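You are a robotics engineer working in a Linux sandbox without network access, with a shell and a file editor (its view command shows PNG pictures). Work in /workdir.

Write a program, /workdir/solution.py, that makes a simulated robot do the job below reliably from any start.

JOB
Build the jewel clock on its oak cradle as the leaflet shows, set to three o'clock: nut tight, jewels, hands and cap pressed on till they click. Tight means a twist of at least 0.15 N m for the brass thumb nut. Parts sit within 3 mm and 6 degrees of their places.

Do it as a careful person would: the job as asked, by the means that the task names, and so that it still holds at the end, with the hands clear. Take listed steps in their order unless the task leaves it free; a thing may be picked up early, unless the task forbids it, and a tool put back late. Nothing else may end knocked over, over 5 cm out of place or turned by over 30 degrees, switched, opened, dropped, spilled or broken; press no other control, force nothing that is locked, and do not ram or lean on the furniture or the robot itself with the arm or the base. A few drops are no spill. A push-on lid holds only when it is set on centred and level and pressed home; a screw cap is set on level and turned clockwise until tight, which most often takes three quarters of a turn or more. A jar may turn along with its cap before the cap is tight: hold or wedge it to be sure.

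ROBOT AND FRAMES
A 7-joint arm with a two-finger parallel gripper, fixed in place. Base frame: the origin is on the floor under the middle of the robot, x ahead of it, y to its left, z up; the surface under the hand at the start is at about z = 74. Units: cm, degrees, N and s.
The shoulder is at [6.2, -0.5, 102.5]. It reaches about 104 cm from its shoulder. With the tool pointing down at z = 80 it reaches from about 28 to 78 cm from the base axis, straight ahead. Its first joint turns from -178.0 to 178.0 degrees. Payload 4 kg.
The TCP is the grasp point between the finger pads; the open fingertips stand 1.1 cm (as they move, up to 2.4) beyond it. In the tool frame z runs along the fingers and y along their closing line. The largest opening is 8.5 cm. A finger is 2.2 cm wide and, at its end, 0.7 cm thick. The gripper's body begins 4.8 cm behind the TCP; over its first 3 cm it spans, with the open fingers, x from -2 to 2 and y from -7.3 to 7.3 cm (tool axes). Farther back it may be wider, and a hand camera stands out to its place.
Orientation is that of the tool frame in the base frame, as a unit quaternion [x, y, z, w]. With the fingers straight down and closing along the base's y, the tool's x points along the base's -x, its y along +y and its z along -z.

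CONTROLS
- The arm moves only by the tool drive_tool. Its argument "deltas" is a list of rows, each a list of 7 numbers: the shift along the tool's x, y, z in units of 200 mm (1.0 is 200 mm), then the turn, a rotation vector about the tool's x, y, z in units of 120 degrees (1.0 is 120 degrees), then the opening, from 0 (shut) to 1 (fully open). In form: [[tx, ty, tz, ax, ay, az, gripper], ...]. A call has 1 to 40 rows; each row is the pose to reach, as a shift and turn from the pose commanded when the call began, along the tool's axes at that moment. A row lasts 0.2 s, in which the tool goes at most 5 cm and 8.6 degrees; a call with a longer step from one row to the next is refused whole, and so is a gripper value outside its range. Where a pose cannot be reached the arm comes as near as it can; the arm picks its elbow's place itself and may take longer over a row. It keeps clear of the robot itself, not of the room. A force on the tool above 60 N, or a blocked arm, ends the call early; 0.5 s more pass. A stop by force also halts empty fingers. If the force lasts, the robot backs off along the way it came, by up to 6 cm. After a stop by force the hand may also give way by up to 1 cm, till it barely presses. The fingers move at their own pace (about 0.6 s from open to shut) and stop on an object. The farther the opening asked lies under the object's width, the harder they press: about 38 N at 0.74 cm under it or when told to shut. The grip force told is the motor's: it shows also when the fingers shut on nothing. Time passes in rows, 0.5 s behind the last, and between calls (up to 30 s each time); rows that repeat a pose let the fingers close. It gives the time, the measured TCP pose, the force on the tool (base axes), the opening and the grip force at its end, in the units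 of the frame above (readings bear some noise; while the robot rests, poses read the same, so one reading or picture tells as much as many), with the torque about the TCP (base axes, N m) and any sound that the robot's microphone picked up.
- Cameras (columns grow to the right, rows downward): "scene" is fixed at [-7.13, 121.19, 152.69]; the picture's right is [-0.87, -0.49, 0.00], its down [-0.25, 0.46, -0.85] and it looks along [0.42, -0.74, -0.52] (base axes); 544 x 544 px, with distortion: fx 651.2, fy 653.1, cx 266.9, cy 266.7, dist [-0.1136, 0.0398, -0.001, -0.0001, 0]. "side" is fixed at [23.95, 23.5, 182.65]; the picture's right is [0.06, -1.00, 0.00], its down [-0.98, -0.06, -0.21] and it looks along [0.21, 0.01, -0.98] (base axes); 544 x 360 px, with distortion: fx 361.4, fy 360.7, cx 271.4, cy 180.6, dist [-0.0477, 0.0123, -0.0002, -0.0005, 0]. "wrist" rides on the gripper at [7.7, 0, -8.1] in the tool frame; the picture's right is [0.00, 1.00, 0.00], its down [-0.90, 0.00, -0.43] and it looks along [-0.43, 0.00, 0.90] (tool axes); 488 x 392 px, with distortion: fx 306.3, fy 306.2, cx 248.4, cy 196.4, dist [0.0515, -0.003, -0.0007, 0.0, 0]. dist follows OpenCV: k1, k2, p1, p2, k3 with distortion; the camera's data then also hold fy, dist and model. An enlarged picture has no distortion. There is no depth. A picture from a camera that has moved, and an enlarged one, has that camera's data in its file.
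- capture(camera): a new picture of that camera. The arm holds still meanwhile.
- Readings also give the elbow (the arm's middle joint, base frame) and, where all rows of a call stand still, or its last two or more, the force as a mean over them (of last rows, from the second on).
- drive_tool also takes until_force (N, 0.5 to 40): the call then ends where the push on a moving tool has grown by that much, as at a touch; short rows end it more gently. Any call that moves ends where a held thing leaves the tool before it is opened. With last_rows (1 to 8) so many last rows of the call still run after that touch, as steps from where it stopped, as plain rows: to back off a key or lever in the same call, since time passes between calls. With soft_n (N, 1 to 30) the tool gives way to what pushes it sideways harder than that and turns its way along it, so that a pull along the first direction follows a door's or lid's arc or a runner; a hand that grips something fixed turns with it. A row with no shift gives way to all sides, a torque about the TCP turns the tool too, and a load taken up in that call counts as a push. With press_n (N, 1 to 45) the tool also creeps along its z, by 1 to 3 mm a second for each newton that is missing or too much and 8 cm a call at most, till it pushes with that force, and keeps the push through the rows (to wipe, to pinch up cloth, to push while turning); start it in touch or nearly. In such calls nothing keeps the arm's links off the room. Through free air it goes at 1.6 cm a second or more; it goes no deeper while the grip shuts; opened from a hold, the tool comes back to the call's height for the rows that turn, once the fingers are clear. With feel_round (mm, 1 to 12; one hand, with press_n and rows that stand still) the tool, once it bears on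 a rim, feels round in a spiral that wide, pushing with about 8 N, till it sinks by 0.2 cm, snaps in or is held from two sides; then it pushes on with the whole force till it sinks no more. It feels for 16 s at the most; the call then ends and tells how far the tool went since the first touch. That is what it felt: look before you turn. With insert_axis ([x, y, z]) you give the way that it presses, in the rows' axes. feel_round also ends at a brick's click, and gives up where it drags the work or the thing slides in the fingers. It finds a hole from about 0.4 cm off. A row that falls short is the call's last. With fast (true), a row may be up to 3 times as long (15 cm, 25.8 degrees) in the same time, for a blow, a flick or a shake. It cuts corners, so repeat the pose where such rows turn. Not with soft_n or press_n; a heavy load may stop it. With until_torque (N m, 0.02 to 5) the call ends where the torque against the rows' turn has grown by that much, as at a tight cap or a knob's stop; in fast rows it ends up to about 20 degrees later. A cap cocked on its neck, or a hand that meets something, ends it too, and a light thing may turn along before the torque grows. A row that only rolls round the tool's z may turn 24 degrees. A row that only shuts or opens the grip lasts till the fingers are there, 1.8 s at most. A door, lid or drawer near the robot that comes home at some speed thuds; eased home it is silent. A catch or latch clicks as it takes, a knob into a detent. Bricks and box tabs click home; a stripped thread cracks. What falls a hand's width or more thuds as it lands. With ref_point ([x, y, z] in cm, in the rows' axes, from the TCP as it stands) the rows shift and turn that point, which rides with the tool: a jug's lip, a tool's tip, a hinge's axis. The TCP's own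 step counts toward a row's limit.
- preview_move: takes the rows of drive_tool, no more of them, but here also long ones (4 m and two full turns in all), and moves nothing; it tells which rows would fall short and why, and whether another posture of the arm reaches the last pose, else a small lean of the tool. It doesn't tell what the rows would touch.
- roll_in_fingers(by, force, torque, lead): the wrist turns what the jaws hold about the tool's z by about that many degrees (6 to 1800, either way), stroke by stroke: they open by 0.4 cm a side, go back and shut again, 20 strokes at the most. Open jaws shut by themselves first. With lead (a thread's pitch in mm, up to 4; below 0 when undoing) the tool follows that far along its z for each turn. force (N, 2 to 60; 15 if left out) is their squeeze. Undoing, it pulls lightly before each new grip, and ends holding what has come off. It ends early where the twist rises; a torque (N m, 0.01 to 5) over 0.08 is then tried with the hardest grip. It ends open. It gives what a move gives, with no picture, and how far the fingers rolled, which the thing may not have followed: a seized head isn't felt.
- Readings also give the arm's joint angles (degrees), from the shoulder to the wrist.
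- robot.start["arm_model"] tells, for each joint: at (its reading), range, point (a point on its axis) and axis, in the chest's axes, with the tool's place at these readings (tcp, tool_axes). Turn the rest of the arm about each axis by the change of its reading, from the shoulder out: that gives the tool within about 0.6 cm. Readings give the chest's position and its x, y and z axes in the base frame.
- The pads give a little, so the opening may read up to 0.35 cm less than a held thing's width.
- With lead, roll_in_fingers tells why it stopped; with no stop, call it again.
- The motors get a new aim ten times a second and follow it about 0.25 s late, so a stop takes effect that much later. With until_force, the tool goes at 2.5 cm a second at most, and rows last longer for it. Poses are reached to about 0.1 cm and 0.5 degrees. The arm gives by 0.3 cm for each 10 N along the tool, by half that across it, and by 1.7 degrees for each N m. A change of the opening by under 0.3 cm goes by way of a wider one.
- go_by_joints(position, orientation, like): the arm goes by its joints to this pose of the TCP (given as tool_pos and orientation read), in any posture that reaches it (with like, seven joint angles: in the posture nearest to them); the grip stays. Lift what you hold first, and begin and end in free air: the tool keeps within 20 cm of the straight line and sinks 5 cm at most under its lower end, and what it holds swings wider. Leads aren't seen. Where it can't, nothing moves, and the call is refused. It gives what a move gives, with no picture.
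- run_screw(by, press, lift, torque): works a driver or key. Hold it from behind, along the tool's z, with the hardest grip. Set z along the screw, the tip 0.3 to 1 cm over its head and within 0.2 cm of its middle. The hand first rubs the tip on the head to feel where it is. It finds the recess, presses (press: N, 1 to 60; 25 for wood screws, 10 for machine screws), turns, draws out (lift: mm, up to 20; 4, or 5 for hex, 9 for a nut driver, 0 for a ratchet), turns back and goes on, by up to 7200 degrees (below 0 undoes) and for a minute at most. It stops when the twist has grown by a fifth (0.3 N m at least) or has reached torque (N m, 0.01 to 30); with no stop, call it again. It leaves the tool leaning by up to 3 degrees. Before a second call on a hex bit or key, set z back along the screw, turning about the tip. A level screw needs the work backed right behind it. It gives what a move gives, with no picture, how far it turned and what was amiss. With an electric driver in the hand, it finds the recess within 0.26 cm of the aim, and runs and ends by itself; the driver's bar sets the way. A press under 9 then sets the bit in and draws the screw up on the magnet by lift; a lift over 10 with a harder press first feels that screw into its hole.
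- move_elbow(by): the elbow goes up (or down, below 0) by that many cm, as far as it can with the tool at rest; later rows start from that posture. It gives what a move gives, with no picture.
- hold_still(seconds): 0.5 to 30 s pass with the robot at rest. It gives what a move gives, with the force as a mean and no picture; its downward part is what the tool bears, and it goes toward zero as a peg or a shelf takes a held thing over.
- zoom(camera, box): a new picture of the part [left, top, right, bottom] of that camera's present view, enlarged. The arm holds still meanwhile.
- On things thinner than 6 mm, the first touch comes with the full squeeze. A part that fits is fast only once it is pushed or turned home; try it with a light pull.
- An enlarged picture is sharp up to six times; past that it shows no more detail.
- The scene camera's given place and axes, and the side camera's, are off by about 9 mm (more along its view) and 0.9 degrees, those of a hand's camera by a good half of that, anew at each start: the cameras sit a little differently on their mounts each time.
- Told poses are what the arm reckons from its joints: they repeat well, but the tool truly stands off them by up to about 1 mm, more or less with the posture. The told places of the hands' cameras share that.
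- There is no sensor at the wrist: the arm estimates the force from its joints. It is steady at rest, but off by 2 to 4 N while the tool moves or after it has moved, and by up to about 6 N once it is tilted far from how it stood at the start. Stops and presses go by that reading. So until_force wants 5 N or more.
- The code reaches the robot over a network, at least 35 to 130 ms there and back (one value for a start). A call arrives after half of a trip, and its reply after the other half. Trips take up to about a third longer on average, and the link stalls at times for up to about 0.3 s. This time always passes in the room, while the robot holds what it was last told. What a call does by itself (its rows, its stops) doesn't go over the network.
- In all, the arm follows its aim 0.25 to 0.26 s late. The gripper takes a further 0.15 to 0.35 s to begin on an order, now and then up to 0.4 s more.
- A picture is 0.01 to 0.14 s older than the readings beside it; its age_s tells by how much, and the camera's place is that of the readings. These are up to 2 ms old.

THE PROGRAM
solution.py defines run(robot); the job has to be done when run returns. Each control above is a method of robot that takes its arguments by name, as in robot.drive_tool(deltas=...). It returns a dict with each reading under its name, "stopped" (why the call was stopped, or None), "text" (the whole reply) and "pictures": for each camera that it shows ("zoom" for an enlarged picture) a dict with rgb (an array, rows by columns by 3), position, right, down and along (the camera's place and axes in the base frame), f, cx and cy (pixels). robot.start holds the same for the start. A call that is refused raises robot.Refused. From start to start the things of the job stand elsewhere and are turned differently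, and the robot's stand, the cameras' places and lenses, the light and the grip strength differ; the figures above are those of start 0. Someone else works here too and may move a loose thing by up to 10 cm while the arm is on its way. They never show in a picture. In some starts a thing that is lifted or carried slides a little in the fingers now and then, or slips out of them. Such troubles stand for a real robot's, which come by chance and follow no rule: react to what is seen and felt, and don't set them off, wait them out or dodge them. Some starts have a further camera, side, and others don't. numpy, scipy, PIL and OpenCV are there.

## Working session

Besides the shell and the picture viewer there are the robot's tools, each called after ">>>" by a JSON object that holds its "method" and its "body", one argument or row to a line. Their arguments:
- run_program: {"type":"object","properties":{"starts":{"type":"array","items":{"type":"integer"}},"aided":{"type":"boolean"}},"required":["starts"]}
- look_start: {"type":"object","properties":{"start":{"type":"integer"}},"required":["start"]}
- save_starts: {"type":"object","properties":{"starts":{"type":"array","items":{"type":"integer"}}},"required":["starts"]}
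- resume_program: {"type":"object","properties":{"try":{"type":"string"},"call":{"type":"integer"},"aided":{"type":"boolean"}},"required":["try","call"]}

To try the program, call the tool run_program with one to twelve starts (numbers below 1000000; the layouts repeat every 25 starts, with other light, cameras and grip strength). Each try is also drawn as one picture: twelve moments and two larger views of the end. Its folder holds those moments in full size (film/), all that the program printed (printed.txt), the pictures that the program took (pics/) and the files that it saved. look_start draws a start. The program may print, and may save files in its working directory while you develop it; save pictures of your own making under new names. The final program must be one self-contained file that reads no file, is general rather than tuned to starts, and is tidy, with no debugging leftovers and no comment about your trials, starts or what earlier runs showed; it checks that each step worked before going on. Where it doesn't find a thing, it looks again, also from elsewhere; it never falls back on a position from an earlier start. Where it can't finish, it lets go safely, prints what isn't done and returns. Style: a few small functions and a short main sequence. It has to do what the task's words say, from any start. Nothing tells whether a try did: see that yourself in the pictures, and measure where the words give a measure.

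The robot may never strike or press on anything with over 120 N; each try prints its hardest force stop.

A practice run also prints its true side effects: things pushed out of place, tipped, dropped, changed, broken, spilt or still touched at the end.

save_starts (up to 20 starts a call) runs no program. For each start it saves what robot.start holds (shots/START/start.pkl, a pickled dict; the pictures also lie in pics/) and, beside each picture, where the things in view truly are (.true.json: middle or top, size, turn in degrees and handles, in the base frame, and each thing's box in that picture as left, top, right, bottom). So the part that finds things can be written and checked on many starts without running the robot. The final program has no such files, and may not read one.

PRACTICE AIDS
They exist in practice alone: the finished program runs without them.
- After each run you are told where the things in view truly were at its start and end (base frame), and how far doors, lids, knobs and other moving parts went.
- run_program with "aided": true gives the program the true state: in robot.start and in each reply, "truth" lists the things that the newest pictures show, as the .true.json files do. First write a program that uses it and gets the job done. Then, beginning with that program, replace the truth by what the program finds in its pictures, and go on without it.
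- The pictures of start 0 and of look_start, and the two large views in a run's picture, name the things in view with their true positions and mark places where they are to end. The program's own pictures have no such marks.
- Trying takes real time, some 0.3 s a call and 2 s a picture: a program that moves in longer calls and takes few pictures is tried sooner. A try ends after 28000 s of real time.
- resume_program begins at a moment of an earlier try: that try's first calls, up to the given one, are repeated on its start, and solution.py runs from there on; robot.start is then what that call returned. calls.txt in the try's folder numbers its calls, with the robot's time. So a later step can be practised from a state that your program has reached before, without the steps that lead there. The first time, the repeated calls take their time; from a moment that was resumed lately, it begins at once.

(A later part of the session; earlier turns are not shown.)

```bash
cd /workdir && cat src/a_geo.py src/b_models.py src/c_vision.py
```

```text
from dataclasses import dataclass

import cv2
import numpy as np
from scipy.optimize import least_squares
from scipy.spatial import ConvexHull, cKDTree
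from scipy.spatial.transform import Rotation

# ---------------------------------------------------------------- poses

X, Y, Z = np.eye(3)


def pose(at=(0, 0, 0), turn=(0, 0, 0)):
    """4x4 pose from a place (cm) and a rotation vector (degrees)."""
    T = np.eye(4)
    T[:3, :3] = Rotation.from_rotvec(np.array(turn, float), degrees=True).as_matrix()
    T[:3, 3] = at
    return T


def turn_of(T):
    return Rotation.from_matrix(T[:3, :3]).as_rotvec(degrees=True)


def inv(T):
    return np.linalg.inv(T)


def apply(T, points):
    return np.asarray(points, float) @ T[:3, :3].T + T[:3, 3]


def nudged(T, shift=(0, 0, 0), turn=(0, 0, 0)):
    """T turned about its own origin and shifted, both along the base's axes."""
    out = pose(turn=turn) @ T
    out[:3, 3] = T[:3, 3] + shift
    return out


def norm(v):
    return np.linalg.norm(v, axis=-1)


def unit(v):
    return v / (norm(v)[..., None] + 1e-12)


def wrap(angle):
    return (angle + 180) % 360 - 180


def bearing(v):
    return np.degrees(np.arctan2(v[1], v[0]))


def toward(angle):
    return np.array([np.cos(np.radians(angle)), np.sin(np.radians(angle)), 0])


def swing(a, b):
    """The shortest rotation vector that takes direction a to direction b."""
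    axis = np.cross(a, b)
    return unit(axis) * np.degrees(np.arctan2(norm(axis), np.dot(a, b)))


# ---------------------------------------------------------------- shapes

def lathe(*profile, at=(0, 0), sides=24):
    """Rings of a round, convex piece from (radius, height) pairs."""
    circle = np.array([toward(360 * k / sides) for k in range(sides)])
    return np.array([circle * r + (*at, z) for r, z in profile])


def prism(corners, *heights):
    return np.array([[(x, y, z) for x, y in corners] for z in heights], float)


def block(x0, x1, y0, y1, *heights):
    return prism([(x0, y0), (x1, y0), (x1, y1), (x0, y1)], *heights)


class Shape:
    """Convex pieces, each a stack of rings; a piece of one ring is a drawn line, such as a hole's rim."""

    def __init__(self, *pieces, step=0.15):
        self.hulls = [np.unique(ConvexHull(p.reshape(-1, 3)).equations.round(5), axis=0)
                      for p in pieces if len(p) > 1]
        self.corners = np.concatenate([p.reshape(-1, 3) for p in pieces])
        rows = []
        for piece in pieces:
            for ring in piece:
                rows += [(a, b, 0 * Z, 0 * Z) for a, b in zip(ring, np.roll(ring, -1, 0))]
            for low, high in zip(piece, piece[1:]):
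                normal = np.cross(np.roll(low, -1, 0) - low, high - low) * (len(low) > 12)
                rows += zip(low, high, normal, np.roll(normal, 1, 0))
        samples = []
        for a, b, left, right in rows:
            n = max(1, round(norm(b - a) / step))
            samples += [(a + (b - a) * (k + 0.5) / n, (b - a) / n, left, right) for k in range(n)]
        self.points, self.spans, self.left, self.right = np.array(samples).transpose(1, 0, 2)

    def hides(self, points, eye, margin=-0.005):
        """Which points are hidden from the eye, all in the shape's own frame."""
        hidden = np.zeros(len(points), bool)
        for planes in self.hulls:
            start = points @ planes[:, :3].T + planes[:, 3] - margin
            rate = (eye - points) @ planes[:, :3].T + 1e-12
            cross = -start / rate
            hidden |= np.where(rate < 0, cross, 0).max(1).clip(0) < np.where(rate > 0, cross, 1).min(1)
        return hidden

    def edges(self, eye):
        """Points on the creases and outlines seen from the eye, and the piece of edge that each stands for."""
        sight = eye - self.points
        keep = (self.left * sight).sum(1) * (self.right * sight).sum(1) <= 0
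        keep[keep] = ~self.hides(self.points[keep], eye)
        return self.points[keep], self.spans[keep]


# ---------------------------------------------------------------- the kit (cm; x is twelve o'clock)

NOTCHED = [(-2.86, -2.86), (2.86, -2.86), (2.86, -0.9), (4.65, -0.9), (4.65, 0.9), (2.86, 0.9), (2.86, 2.86), (-2.86, 2.86)]
POCKET = Shape(prism(NOTCHED, 0))
RIM = block(-9.2, 11.2, -9.2, 9.2, 0)
CRADLE = Shape(prism(NOTCHED, 0), RIM, step=0.4)
BOARD_Z, BENCH_Z, TABLE_EDGE = -2.6, -3.5, -20.5  # in the cradle's frame

SOCKETS = [7.07 * toward(-30 * hour) + 0.6 * Z for hour in range(12)]
SHAFT = [lathe((0.4, -0.35), (0.4, 2.68), (0.3, 2.78), sides=16), lathe((0.275, 2.78), (0.275, 3.77), sides=16),
         lathe((0.19, 3.77), (0.19, 4.65), sides=16), lathe((0.12, 4.65), (0.12, 5.18), sides=16)]
BOSS = lathe((2.22, 0.62), (2.2, 1.61))
BARE_SHAFT = Shape(block(-2.8, 2.8, -2.8, 2.8, -0.45, -0.4), *SHAFT)
SHAFT_IN_POCKET = Shape(prism(NOTCHED, 0), *SHAFT)
SHAFT_IN_BOSS = Shape(BOSS, *SHAFT)

MOVEMENT = Shape(block(-2.8, 2.8, -2.8, 2.8, 0.15, 1.6), *[piece + 2 * Z for piece in SHAFT],
                 lathe((0.77, 0.56), at=(3.66, 0)), lathe((0.4, 0.56), at=(3.66, 0)), step=0.3)
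DIAL = [lathe((8.97, 0.6), sides=72), BOSS, lathe((0.44, 1.62)), block(8.97, 10.8, -1, 1, 0.5),
        *[lathe((r, 1.07), at=c[:2]) for c in SOCKETS for r in (1.085, 1.29)]]
FACE = Shape(*DIAL, step=0.4)
FACE_ON_CRADLE = Shape(*DIAL, RIM, step=0.4)
RING = Shape(lathe((1.2, 0), (1.2, 0.38)), lathe((0.5, 0)), lathe((0.5, 0.4)))
WASHER = Shape(lathe((1.4, 0), (1.4, 0.31), (0.5, 0.42)), lathe((0.5, 0)))
NUT = Shape(lathe((1.19, 0), (1.19, 0.8)), lathe((0.5, 0)), lathe((0.5, 0.8)))
JEWEL = Shape(lathe((0.87, 0), (0.985, 0.15), (0.985, 1.24), (0.59, 1.7)))
CAP = Shape(lathe((0.675, 0), (0.675, 0.55), (0.675, 0.97), (0.35, 1.28)))


def clock_hand(hole, widest, half_width, length):
    blade = [(0.7, -0.23), (widest, -half_width), (length, 0), (widest, half_width), (0.7, 0.23)]
    return Shape(lathe((0.79, 0), (0.79, 0.84)), lathe((hole, 0)), lathe((hole, 0.86)), prism(blade, 0.07))


HUB = Shape(lathe((0.79, 0), (0.79, 0.84)), lathe((0.31, 0)), lathe((0.31, 0.86)))
HOUR = clock_hand(0.36, 2.8, 0.63, 4.6)
MINUTE = clock_hand(0.27, 4.1, 0.44, 6.7)


def fingertip(width):
    """How far the fingertips stand beyond the TCP at this opening."""
    return np.sqrt(32.7 - (width / 2 - 0.55) ** 2) - 3.29


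def fingers(width):
    tip, y = fingertip(width), width / 2
    parts = [(1.15, y - 0.03, y + 0.8, tip + 0.05), (1.2, y + 0.7, y + 1.7, tip - 1.5), (1.9, y - 0.03, y + 4, tip - 3.6)]
    return Shape(*[block(-x, x, s * near, s * far, -6, end) for x, near, far, end in parts for s in (1, -1)], step=9)


# ---------------------------------------------------------------- fitting shapes to pictures

FREE, LEVEL, SLIDE = (0, 0, 0, 0, 0, 0), (0, 0, 0, 99, 99, 0), (0, 0, 999, 99, 99, 0)


def camera_pose(picture):
    axes = np.c_[picture["right"], picture["down"], picture["along"]]
    return pose(picture["position"], Rotation.from_matrix(axes).as_rotvec(degrees=True))


class View:
    """A picture of the hand's camera, with the camera's and the tool's pose."""

    def __init__(self, picture, mount, fix, width):
        self.rgb, self.f, self.centre = picture["rgb"], picture["f"], np.array([picture["cx"], picture["cy"]])
        self.size = np.array(self.rgb.shape[1::-1])
        self.told = camera_pose(picture)
        self.camera, self.tool = self.told @ fix, self.told @ inv(mount)
        self.covers = [(fingers(width), self.tool)]
        self.lab = cv2.GaussianBlur(cv2.cvtColor(self.rgb.astype(np.float32) / 255, cv2.COLOR_RGB2Lab), (0, 0), 1.0)
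        gx, gy = (cv2.Sobel(self.lab, cv2.CV_32F, d, 1 - d, scale=1 / 8) for d in (1, 0))
        self.faint = 0.35 + 2 * float(np.median(norm(gx)))
        slopes = [norm(gx * np.float32(np.cos(a)) + gy * np.float32(np.sin(a))) for a in np.arange(8) * np.pi / 8]
        maps = []
        for k in range(8):
            crisp = (slopes[k] - np.maximum(0.6 * slopes[k - 4], cv2.GaussianBlur(slopes[k], (0, 0), 4))).clip(0)
            maps.append(cv2.blur(cv2.dilate(crisp / (crisp + self.faint), np.ones((3, 3))), (3, 3))[::2, ::2] - 0.25)
        self.maps = np.array(maps)

    def project(self, points):
        q = apply(inv(self.camera), points)
        return q[..., :2] / q[..., 2:] * self.f + self.centre

    def on_plane(self, pixels, z):
        rays = np.insert((np.array(pixels, float) - self.centre) / self.f, 2, 1, axis=-1) @ self.camera[:3, :3].T
        return self.camera[:3, 3] + rays * (z - self.camera[2, 3]) / rays[..., 2:]

    def sees(self, points, margin=3):
        pixels = self.project(points)
        seen = ((pixels > margin) & (pixels < self.size - margin)).all(1)
        for shape, T in self.covers:
            seen &= ~shape.hides(apply(inv(T), points), apply(inv(T), self.camera[:3, 3]))
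        return seen

    def outline(self, shape, T):
        """The shape's visible edges: points, pixels, normals and lengths in the picture."""
        points, spans = shape.edges(apply(inv(T), self.camera[:3, 3]))
        points, spans = apply(T, points), spans @ T[:3, :3].T
        seen = self.sees(points)
        points, pixels = points[seen], self.project(points[seen])
        along = self.project(points + spans[seen]) - pixels
        crowd = cKDTree(pixels).query_ball_point(pixels, 2.0, return_length=True)
        return points, pixels, unit(along)[:, ::-1] * (1, -1), norm(along) / crowd

    def match(self, shape, T, reach):
        """For each edge point, the offset to the best edge within reach pixels, and that edge's strength."""
        points, pixels, normals, lengths = self.outline(shape, T)
        if not len(points):
            return points, pixels, normals, lengths, lengths, lengths
        steps = np.arange(-reach - 1.5, reach + 1.6, 0.5)
        spots = (pixels[:, None] + normals[:, None] * steps[:, None]).astype(np.float32)
        profile = cv2.remap(self.lab, spots[..., 0], spots[..., 1], cv2.INTER_LINEAR, borderMode=cv2.BORDER_REPLICATE)
        slope = norm(profile[:, 4:] - profile[:, :-4]) / 2
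        before, here, after, steps = slope[:, :-2], slope[:, 1:-1], slope[:, 2:], steps[3:-3]
        strength = (here >= before) * (here >= after) * here ** 2 / (here ** 2 + self.faint ** 2 * 2)
        best = np.arange(len(points)), (strength * np.exp(-0.5 * (steps / reach) ** 2)).argmax(1)
        fine = (before[best] - after[best]) / (before[best] - 2 * here[best] + after[best] - 1e-6) / 4
        return points, pixels, normals, lengths, steps[best[1]] + fine.clip(-0.25, 0.25), strength[best]

    def votes(self, shape, T, reach):
        """How well the outline lies on edges, for each shift in the picture (in steps of two pixels)."""
        _, pixels, normals, lengths = self.outline(shape, T)
        if getattr(self, "reach", None) != reach:
            padded = np.pad(self.maps, ((0, 0), (reach, reach), (reach, reach)))
            self.reach, self.windows = reach, np.lib.stride_tricks.sliding_window_view(padded, (2 * reach + 1,) * 2, (1, 2))
        bins = np.round(np.arctan2(normals[:, 1], normals[:, 0]) * 8 / np.pi).astype(int) % 8
        u, v = np.round(pixels / 2).astype(int).T
        return np.tensordot(lengths.astype(np.float32), self.windows[bins, v, u], 1)


def search(views, shape, guesses, span, rise=0.0):
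    """Shifts each guess (all near one place) by up to span sideways and rise upward onto the edges; best first."""
    at = apply(guesses[0], shape.corners.mean(0))
    step = 2.5 * norm(at - views[0].camera[:3, 3]) / views[0].f
    flat, tall = np.arange(-int(span / step), int(span / step) + 1) * step, np.arange(-int(rise / step / 2), int(rise / step / 2) + 1) * step * 2
    shifts = np.stack(np.meshgrid(flat, flat, tall), -1).reshape(-1, 3)
    moves = [np.round((v.project(at + shifts) - v.project(at)) / 2).astype(int) for v in views]
    reaches = [abs(m).max() for m in moves]
    found = []
    for T in guesses:
        total = sum(v.votes(shape, T, r)[m[:, 1] + r, m[:, 0] + r] for v, m, r in zip(views, moves, reaches))
        found.append((total.max(), nudged(T, shifts[total.argmax()])))
    return [T for _, T in sorted(found, key=lambda f: -f[0])]


def refine(views, shape, start, hold=FREE):
    """Least-squares fit of a pose to the edges; hold ties its shift (cm) and turn (degrees) to the start."""
    T, prior = start, np.diag((np.array(hold) + (1, 1, 1, 0.1, 0.1, 0.1)) ** 2)
    for reach in (5, 4, 3, 2, 2):
        slopes, offsets, strengths = [], [], []
        for view in views:
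            points, pixels, normals, lengths, offset, strength = view.match(shape, T, reach)
            slope = np.stack([((view.project(points + 0.01 * axis) - pixels) * normals).sum(1) * 100 for axis in (X, Y, Z)], 1)
            slopes.append(np.c_[slope, np.radians(np.cross(points - T[:3, 3], slope))])
            offsets.append(offset)
            strengths.append(strength * lengths / 6)
        A, offset, strength = (np.concatenate(v) for v in (slopes, offsets, strengths))
        gone, step = np.r_[T[:3, 3] - start[:3, 3], turn_of(T @ inv(start))], np.zeros(6)
        for _ in range(4):
            weight = strength / (1 + ((offset - A @ step) / (0.4 * reach)) ** 2)
            step = np.linalg.solve(A.T * weight @ A + prior, A.T * weight @ offset - prior @ gone)
        T = nudged(T, step[:3], step[3:])
    return T


def support(views, shape, T):
    """The share of the outline that lies on edges, and the evidence for the pose in pixels of edge."""
    length, offset, strength = (np.concatenate(v) for v in zip(*[view.match(shape, T, 3)[3:] for view in views]))
    met = (length * strength * np.exp(-0.5 * (offset / 1.3) ** 2)).sum()
    return met / (length.sum() + 1e-9), met - 0.3 * length.sum()


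def best_fit(views, shape, guesses, hold=FREE):
    return max((refine(views, shape, T, hold) for T in guesses), key=lambda T: support(views, shape, T)[1])


def track(views, shape, guesses, span, hold):
    """Finds a shape again near where it should be; returns its pose and the share of its outline that shows."""
    T = best_fit(views, shape, search(views, shape, guesses, span)[:5], hold)
    return shown(views, shape, T), support(views, shape, T)[0]
```

```bash
cd /workdir && cat src/d_arm.py src/e_setup.py src/f_survey.py src/g_parts.py
```

```text
# ---------------------------------------------------------------- the arm

class Trouble(Exception):
    """A step did not work."""


class Miss(Trouble):
    """The fingers did not get hold of a part."""


SHOULDER = np.array([6.0, 0.0, 102.5])
UPPER_ARM, FOREARM, WRIST_TO_TCP, FULL_OPENING = 42.1, 31.4, 31.0, 8.5


def azimuth(point):
    return bearing(point - SHOULDER)


def pointing(at, heading, lean=0.0):
    """A downward tool pose with the camera on the side of heading and the fingers leaning that way."""
    return pose(at, heading * Z) @ pose(turn=-lean * Y) @ pose(turn=180 * X)


def tilt_and_heading(T):
    """The tool's tilt from straight down, and its heading counted from the direction away from the robot."""
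    tilt = swing(-Z, T[:3, 2])
    return tilt, wrap(bearing(apply(pose(turn=-tilt), T[:3, 0])) - azimuth(T[:3, 3]))


def reachable(T):
    """Whether the arm gets to this pose, elbow up, with room to its joint limits."""
    line = apply(T, -WRIST_TO_TCP * Z) - SHOULDER
    length = norm(line)
    if not 28 < length < 72.3 or abs(tilt_and_heading(T)[1]) > 160:
        return False
    along = (length ** 2 + UPPER_ARM ** 2 - FOREARM ** 2) / (2 * length)
    elbow = unit(line) * along + unit(np.cross(line, np.cross(Z, line))) * np.sqrt(UPPER_ARM ** 2 - along ** 2)
    return norm(swing(unit(line - elbow), T[:3, 2])) < 108


def line_to(start, goal, step=4.6):
    """Poses along the straight line; the hand turns the way that keeps the wrist off its limit."""
    (tilt0, heading0), (tilt1, heading1) = tilt_and_heading(start), tilt_and_heading(goal)
    first, last = azimuth(start[:3, 3]), azimuth(goal[:3, 3])
    turn, line = heading1 - heading0 + wrap(last - first), (goal - start)[:3, 3]
    count = int(max(norm(line) / step, np.hypot(turn, norm(tilt1 - tilt0)) / 7.0)) + 1
    return [nudged(pointing(start[:3, 3] + k * line, first + heading0 + k * turn), turn=tilt0 + k * (tilt1 - tilt0))
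            for k in np.arange(1, count + 1) / count]


class Arm:
    def __init__(self, robot):
        self.robot, self.reply, self.opening, self.settled = robot, robot.start, FULL_OPENING, 0
        self.at = self.reading()
        self.mount, self.fix = inv(self.at) @ camera_pose(robot.start["pictures"]["wrist"]), np.eye(4)
        self.snaps = self.pops = 0  # how many catches were heard to take and to let go

    def reading(self):
        return pose(self.reply["tool_pos"], Rotation.from_quat(self.reply["orientation"]).as_rotvec(degrees=True))

    @property
    def width(self):
        return self.reply["grip_width"]

    def ask(self, control, **arguments):
        try:
            reply = getattr(self.robot, control)(**arguments)
        except self.robot.Refused as refusal:
            raise Trouble(f"the robot refused a call ({refusal})") from refusal
        heard = " ".join(line for line in reply["text"].splitlines() if line.startswith("heard"))
        self.snaps += heard.count("snap")
        self.pops += heard.count("pop")
        return reply

    def note(self, reply, meant=None, in_touch=False):
        """Keeps track of the commanded pose: readings are noisy, so in free air they only trim it."""
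        self.reply = reply
        told = self.reading()
        if meant is not None and in_touch and not reply["stopped"]:
            self.at = meant
        elif meant is None or reply["stopped"] or norm((told - meant)[:3, 3]) > 0.3 or norm(turn_of(told @ inv(meant))) > 1.2:
            self.at, self.settled = told, 1
        else:
            self.settled += 1
            gain = max(0.15, 1 / self.settled)
            self.at = nudged(meant, gain * (told - meant)[:3, 3], gain * turn_of(told @ inv(meant)))

    def send(self, steps, meant, **options):
        """Drives through (shift, turn) steps in the tool's axes; returns whether a touch ended the call."""
        rows = [[*map(float, shift / 20), *map(float, turn / 120), float(self.opening / FULL_OPENING)] for shift, turn in steps]
        reply = self.ask("drive_tool", deltas=rows, **options)
        if not options and not reply["stopped"] and norm(reply["tool_pos"] - meant[:3, 3]) > 0.2:
            reply = self.ask("drive_tool", deltas=[[0] * 6 + rows[-1][6:]])  # lets the arm catch up
        self.note(reply, None if "press_n" in options else meant, bool(options))
        if "left the tool" in reply["text"]:
            raise Trouble("it slipped out of the fingers")
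        if reply["stopped"] and not options:
            raise Trouble(f"the arm was stopped ({reply['stopped']})")
        return bool(reply["stopped"])

    def drive(self, poses, **options):
        steps = [inv(self.at) @ T for T in poses]
        return self.send([(S[:3, 3], turn_of(S)) for S in steps], poses[-1], **options)

    def move(self, *goals, step=4.6, **options):
        poses = [T for start, goal in zip((self.at, *goals), goals) for T in line_to(start, goal, step)]
        while poses:
            turned = [k for k, T in enumerate(poses[:40]) if norm(turn_of(inv(self.at) @ T)) > 165]
            count = turned[0] if turned else 40
            if self.drive(poses[:count], **options):
                return True
            poses = poses[count:]
        return False

    def roll(self, angle, step=23.0, **options):
        """Turns about the fingers' line, clockwise when they point down."""
        angles = np.linspace(0, angle, int(abs(angle) / step) + 2)[1:]
        return self.send([(0 * Z, a * Z) for a in angles], self.at @ pose(turn=angle * Z), **options)

    def grip(self, opening):
        self.opening = opening
        self.drive([self.at] * 2)

    def unwind(self, goal):
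        """Goes by the joints to the plain elbow-up posture."""
        like = [azimuth(goal[:3, 3]), 20, 0, 85, 0, 70, tilt_and_heading(goal)[1]]
        self.note(self.ask("go_by_joints", position=goal[:3, 3].tolist(), like=[float(a) for a in like],
                           orientation=Rotation.from_matrix(goal[:3, :3]).as_quat().tolist()))

    def raise_elbow(self):
        if abs(self.reply["joint angles"][2]) > 35:
            self.note(self.ask("move_elbow", by=20))

    def picture(self, point=None, half=None):
        """A picture reaching half cm above and below the point, or the whole view."""
        wrist = self.robot.start["pictures"]["wrist"]
        size = np.array(wrist["rgb"].shape[1::-1], float)
        middle, reach = size / 2, size / 2
        if point is not None:
            q = apply(inv(self.at @ self.mount @ self.fix), point)
            reach = reach * np.clip(half / q[2] * wrist["f"] / reach[1], 1 / 6, 1)
            middle = np.clip(q[:2] / q[2] * wrist["f"] + (wrist["cx"], wrist["cy"]), reach, size - reach)
        reply = self.ask("zoom", camera="wrist", box=[*map(float, middle - reach), *map(float, middle + reach)])
        view = View(reply["pictures"]["zoom"], self.mount, self.fix, self.width)
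        if self.fix[0, 3]:  # once calibrated, a picture tells the tool's pose better than a reading
            self.at = nudged(self.at, 0.6 * (view.tool - self.at)[:3, 3], 0.3 * turn_of(view.tool @ inv(self.at)))
            self.settled = 5
        return view

    def viewpoint(self, point, distance, heading=0.0, lean=0.0, aside=0.0, slant=18.0):
        """A pose from which the camera sees the point, slant degrees off the fingers' line and aside cm to one side."""
        sight = distance * np.array([-np.sin(np.radians(slant)), 0, np.cos(np.radians(slant))]) + aside * Y
        for extra in range(0, 50, 5):
            T = nudged(pointing(point, azimuth(point) + heading, lean), turn=-extra * toward(azimuth(point) + 90))
            T = T @ pose(-sight - (self.mount @ self.fix)[:3, 3])
            if reachable(T):
                return T
        raise Trouble("a place is out of sight")


# ---------------------------------------------------------------- getting to know the bench

def overhead(arm, point, height):
    """A whole picture taken straight down, with the point in its upper part, clear of the fingers."""
    lean = np.degrees(np.arccos(arm.mount[2, 2]))
    inward = min(norm((point - SHOULDER)[:2]) - 0.27 * height, 70)
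    spot = np.r_[SHOULDER[:2], point[2] + height] + inward * toward(azimuth(point))
    return pointing(spot, azimuth(point), lean) @ pose(-arm.mount[:3, 3])


def find_cradle(arm):
    """Looks down where the scene camera points, then around there, until the cradle shows."""
    scene, top = arm.robot.start["pictures"]["scene"], 77.5
    middle = scene["position"] + scene["along"] * (top - scene["position"][2]) / scene["along"][2]
    for k, (turn, radius) in enumerate([(5, 60), (30, 60), (-20, 60), (5, 45), (5, 75), (55, 60), (-45, 60)]):
        spot = np.r_[SHOULDER[:2], top] + radius * toward(azimuth(middle) + turn)
        (arm.move if k else arm.unwind)(overhead(arm, spot, 45))
        view = arm.picture()
        guesses = search([view], CRADLE, [pose(spot, yaw * Z) for yaw in range(0, 360, 3)], 20)
        rough = best_fit([view], CRADLE, guesses[:8], LEVEL)
        if support([view], CRADLE, rough)[0] > 0.45:
            return rough
    raise Trouble("the cradle is not to be seen")


def feel_height(arm, point):
    """Touches a level surface near the point with shut fingers and returns its height."""
    arm.opening = 0
    above = pointing(point + (fingertip(0) + 0.7) * Z, azimuth(point))
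    arm.move(nudged(above, 3 * Z), above)
    if not arm.move(nudged(above, -1.3 * Z), step=0.1, until_force=6):
        raise Trouble("the cradle's top was not felt")
    height = arm.picture().tool[2, 3] - fingertip(0)
    arm.move(nudged(above, 6 * Z))
    return height


def calibrate(arm, cradle):
    """Fits the camera's true seat on the hand and the cradle's pose to views of the pocket from all round."""
    views, matches, mounts = [], [], []
    for distance, heading, lean, aside in [(30, 0, 0, 11), (30, 0, 0, -11), (19, 0, 0, 0), (21, 80, 0, 0),
                                           (21, -80, 0, 0), (23, 0, 22, 0)]:
        arm.move(arm.viewpoint(cradle[:3, 3], distance, heading, lean, aside))
        view = arm.picture(apply(cradle, 0.8 * X), 6)
        guesses = [nudged(cradle, turn=yaw * Z) for yaw in (-2, 0, 2)]
        seen = best_fit([view], POCKET, search([view], POCKET, guesses, 2.5), LEVEL)
        if support([view], POCKET, seen)[0] > 0.5:
            points, pixels, normals, _, offsets, strengths = view.match(POCKET, seen, 2)
            matches.append((apply(inv(seen), points), pixels + normals * offsets[:, None], normals * strengths[:, None]))
            views.append(view)
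            mounts.append(inv(arm.reading()) @ view.told)
    if len(views) < 5:
        raise Trouble("the cradle's pocket does not show clearly")

    def misses(x):
        for view in views:
            view.camera = view.told @ pose(x[:3], x[3:6])
        T = nudged(cradle, x[6:9], x[9] * Z)
        return np.concatenate([((v.project(apply(T, p)) - at) * n).sum(1) for v, (p, at, n) in zip(views, matches)])

    mean = np.mean(mounts, 0)
    arm.mount = pose(mean[:3, 3], turn_of(mean))
    x = least_squares(misses, np.zeros(10), loss="soft_l1").x
    trace("calibrated", x, np.std(misses(x)))
    rise = feel_height(arm, apply(nudged(cradle, x[6:9], x[9] * Z), -6 * X)) - cradle[2, 3]
    x = np.insert(least_squares(lambda x: misses(np.insert(x, 8, rise)), np.delete(x, 8), loss="soft_l1").x, 8, rise)
    arm.fix = pose(x[:3], x[3:6])
    trace("calibrated", x, np.std(misses(x)))
    return nudged(cradle, x[6:9], x[9] * Z)


# ---------------------------------------------------------------- the survey: where each kind of part may lie

PER_CM = 6
PLAN = np.stack(np.meshgrid(np.arange(-22, 24, 1 / PER_CM), np.arange(-57, 57, 1 / PER_CM), BOARD_Z + 0.7, indexing="ij"), -1)[:, :, 0]
ON_CLOCK = (abs(PLAN[..., 0] - 1) < 10.5) & (abs(PLAN[..., 1]) < 9.5)
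PLAN[ON_CLOCK, 2] = 1.3
ON_BOARD = (abs(PLAN[..., 0]) < 14) & (abs(abs(PLAN[..., 1]) - 25) < 13)
WOOD = np.array([0.86, 0.725, 0.51])
HUES = {"red": 33, "orange": 56, "yellow": 89, "green": 140, "blue": -73, "purple": -42}


def blurred(image, cm):
    return cv2.GaussianBlur(image, (0, 0), cm * PER_CM)


def all_round(image, radius):
    """For each spot, the values at twelve places round it, in rising order."""
    image = blurred(image, 0.1 * radius)
    return np.sort([np.roll(image, np.round(toward(a)[:2] * radius * PER_CM).astype(int), (0, 1)) for a in range(0, 360, 30)], 0)


def stands_out(image, radius, around):
    return blurred(image, 0.45 * radius) - all_round(image, around)[-3]


def tint(lab, hue, spread=12):
    return norm(lab[..., 1:]) * np.exp(-0.5 * (wrap(np.degrees(np.arctan2(lab[..., 2], lab[..., 1])) - hue) / spread) ** 2)


def likenesses(lab):
    """For each kind of part, how much each spot of a plan view looks like it; 1 is a good match."""
    light, colour = lab[..., 0], norm(lab[..., 1:])
    rubber = np.exp(-(norm((lab - np.float32([46, 33, 26])) * np.float32([0.5, 1, 1])) / 17) ** 2)
    jewels = {name: stands_out(tint(lab, hue), 1, 1.9) / 45 for name, hue in HUES.items()}
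    peaks = {name: cv2.dilate(likeness, np.ones((PER_CM + 1,) * 2)) for name, likeness in jewels.items()}
    return {**{name: jewels[name] * (peaks[name] == np.max([*peaks.values()], 0)) for name in HUES},
            "cap": stands_out(tint(lab, 5, 15), 0.7, 1.5) / 35,
            "ring": stands_out(rubber, 1.2, 2.1) / 0.7,
            "washer": stands_out(light - 2 * colour, 1.2, 2.2) / 45,
            "nut": np.minimum(stands_out(-light, 0.3, 0.85), blurred(tint(lab, 92, 20), 0.7) - 12) / 25,
            "hand": np.minimum(stands_out(-light, 0.7, 1.6), stands_out(-light - 2 * colour, 0.7, 1.6)) / 35,
            "movement": stands_out(-light - colour, 2.6, 5) / 45,
            "face": all_round(tint(lab, -40, 25), 4.6)[3] / 18}


def plan_view(view, cradle):
    """The picture laid flat on the bench in the cradle's frame, white-balanced on the board, and where it holds."""
    pixels = view.project(apply(cradle, PLAN)).astype(np.float32)
    finger_row = view.project(apply(view.tool, [1.3, 4, 1.3]))[1]
    seen = (pixels > 8).all(-1) & (pixels < (view.size[0] - 8, finger_row - 8)).all(-1)
    rgb = cv2.remap(view.rgb, pixels[..., 0], pixels[..., 1], cv2.INTER_LINEAR, borderMode=cv2.BORDER_REPLICATE).astype(np.float32)
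    rgb *= WOOD / np.median(rgb[ON_BOARD & seen], 0)
    return cv2.cvtColor(rgb.clip(0, 1), cv2.COLOR_RGB2Lab), seen


class Survey:
    """Maps of the likeness to each kind of part over the bench."""

    def __init__(self, arm, cradle):
        self.arm, self.cradle, self.maps, self.rounds = arm, cradle, {}, 0
        x, y = PLAN[..., 0], PLAN[..., 1]
        self.open = (x > TABLE_EDGE) & ((x < 20.5) | (abs(y) > 25)) & ((y < 42) | (x < 0))

    def look(self, spots):
        self.arm.opening = FULL_OPENING
        self.arm.move(nudged(self.arm.at, max(0, self.cradle[2, 3] + 15 - self.arm.at[2, 3]) * Z))
        fresh, covered = {}, False
        for spot in spots:
            self.arm.move(overhead(self.arm, spot, 42))
            lab, seen = plan_view(self.arm.picture(), self.cradle)
            covered = covered | seen
            for kind, likeness in likenesses(lab).items():
                fresh[kind] = np.maximum(fresh.get(kind, 0), likeness * seen * self.open)
        self.maps = {kind: np.where(covered, fresh[kind], self.maps.get(kind, 0)) for kind in fresh}

    def look_everywhere(self):
        """Each round looks from other places, so that glare and shadows move."""
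        shift = 6 * toward(130 * self.rounds) * (self.rounds > 0)
        self.rounds += 1
        self.look([apply(self.cradle, shift + (x, y, BOARD_Z)) for x, y in [(8, 0), (8, 32), (-11, 32), (-11, 0), (-11, -32), (8, -32)]])

    def near(self, point, radius):
        return norm((apply(self.cradle, PLAN) - point)[..., :2]) < radius

    def forget(self, point, radius):
        near = self.near(point, radius)
        for likeness in self.maps.values():
            likeness[near] = 0

    def expect(self, kind, point):
        self.maps[kind] = np.maximum(self.maps[kind], blurred(self.near(point, 0.5) * 6.0, 0.4))

    def spots(self, kind, least, lost_at=None):
        """The likely places of a kind of part, best first; those on the clock count only when a part has been lost."""
        likeness = self.maps[kind]
        peak = (likeness == cv2.dilate(likeness, np.ones((3 * PER_CM + 1,) * 2))) & (likeness > least)
        if lost_at is None:
            peak &= ~ON_CLOCK
        places = apply(self.cradle, PLAN[peak])
        remote = 0 if lost_at is None else norm((places - lost_at)[:, :2]) / 25
        return places[np.argsort(remote - likeness[peak])]


# ---------------------------------------------------------------- the parts, in the leaflet's order

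@dataclass(eq=False)
class Part:
    name: str
    kind: str            # which map of the survey shows it
    shape: Shape
    turns: list          # the ways it may lie
    seat: np.ndarray     # its place in the clock's frame
    mark: Shape          # what shows that place while the part hangs over it
    entry: float         # how far above its seat it comes free
    width: float         # across the round side that the fingers take
    side: tuple          # from where to where that side reaches, along the part's axis
    keep: float          # the fingers stay above this height of the part while they fit it
    folds: int = 0       # in how many turns about its axis it looks much the same; 0 if its turn is free
    short: float = 0     # how far above its seat it is let go
    shut: float = 0      # the opening asked while it is held
    straddle: float = 0  # the opening with which the fingertips press on its top
    clicks: bool = False

    @property
    def middle(self):
        return np.mean(self.side) * Z

    @property
    def radius(self):
        return norm(self.shape.corners[:, :2]).max()

    @property
    def least(self):
        """The share of its outline that must show; an empty socket looks somewhat like a jewel."""
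        return 0.56 if self.shape is JEWEL else 0.4

    @property
    def corners(self):
        """The shape's corners and the middle of its foot."""
        return np.r_[self.shape.corners, [0 * Z]]


def turns(yaws, *tilts):
    return [pose(turn=yaw * Z) @ pose(turn=tilt) for tilt in tilts for yaw in yaws]


def propped(yaws):
    return [tilt @ T for T in turns(yaws, 0 * X) for tilt in turns([0], 0 * X, 15 * X, -15 * X, 15 * Y, -15 * Y)]


FLAT = turns([0], 0 * X) + turns(range(0, 360, 15), 25 * Y, 90 * Y)
TUMBLED = turns([0], 0 * X, 180 * X) + turns(range(0, 360, 15), 90 * Y)
STREWN = [T @ pose(turn=roll * X) for pitch, roll in [(0, 0), (-9, 0), (-18, 0), (8, 180), (8, 90), (8, -90), (-8, 35), (-8, -35)]
          for T in turns(range(0, 360, 5), pitch * Y)]

PARTS = [
    Part("movement", "movement", MOVEMENT, propped(range(0, 90, 6)) + turns(range(0, 360, 6), 90 * X), pose(-2 * Z), POCKET,
         entry=2.0, width=0.8, side=(2.5, 4.6), keep=2.5, folds=4, straddle=1.3),
    Part("rubber ring", "ring", RING, FLAT, pose(-0.4 * Z), SHAFT_IN_POCKET,
         entry=5.6, width=2.35, side=(-0.3, 0.4), keep=-0.3, short=0.75, shut=1.8, straddle=1.2),
    Part("face", "face", FACE, propped(range(0, 30, 3)), pose(), None,
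         entry=5.2, width=4.4, side=(0.75, 1.6), keep=0.75, folds=12, straddle=1.5),
    Part("washer", "washer", WASHER, FLAT, pose(1.6 * Z), SHAFT_IN_BOSS,
         entry=3.6, width=2.75, side=(-0.3, 0.4), keep=-0.3, short=0.75, straddle=1.2),
    Part("nut", "nut", NUT, FLAT, pose(2.0 * Z), SHAFT_IN_BOSS,
         entry=3.2, width=2.35, side=(0, 0.8), keep=0.1, short=0.5, straddle=1.2),
    *[Part(f"{colour} jewel at {hour or 12}", colour, JEWEL, TUMBLED, pose(SOCKETS[hour]), FACE,
           entry=0.5, width=2.0, side=(0.15, 1.24), keep=0.6, clicks=True) for hour, colour in enumerate(2 * list(HUES))],
    Part("hour hand", "hand", HOUR, STREWN, pose(2.95 * Z, -90 * Z), FACE,
         entry=2.3, width=1.6, side=(0.1, 0.85), keep=0.2, folds=1, straddle=0.75, clicks=True),
    Part("minute hand", "hand", MINUTE, STREWN, pose(3.85 * Z), FACE,
         entry=1.4, width=1.6, side=(0.1, 0.85), keep=0.2, folds=1, straddle=0.55, clicks=True),
    Part("cap", "cap", CAP, TUMBLED, pose(4.8 * Z), FACE,
         entry=0.5, width=1.35, side=(0, 0.95), keep=0.15, clicks=True),
]
```

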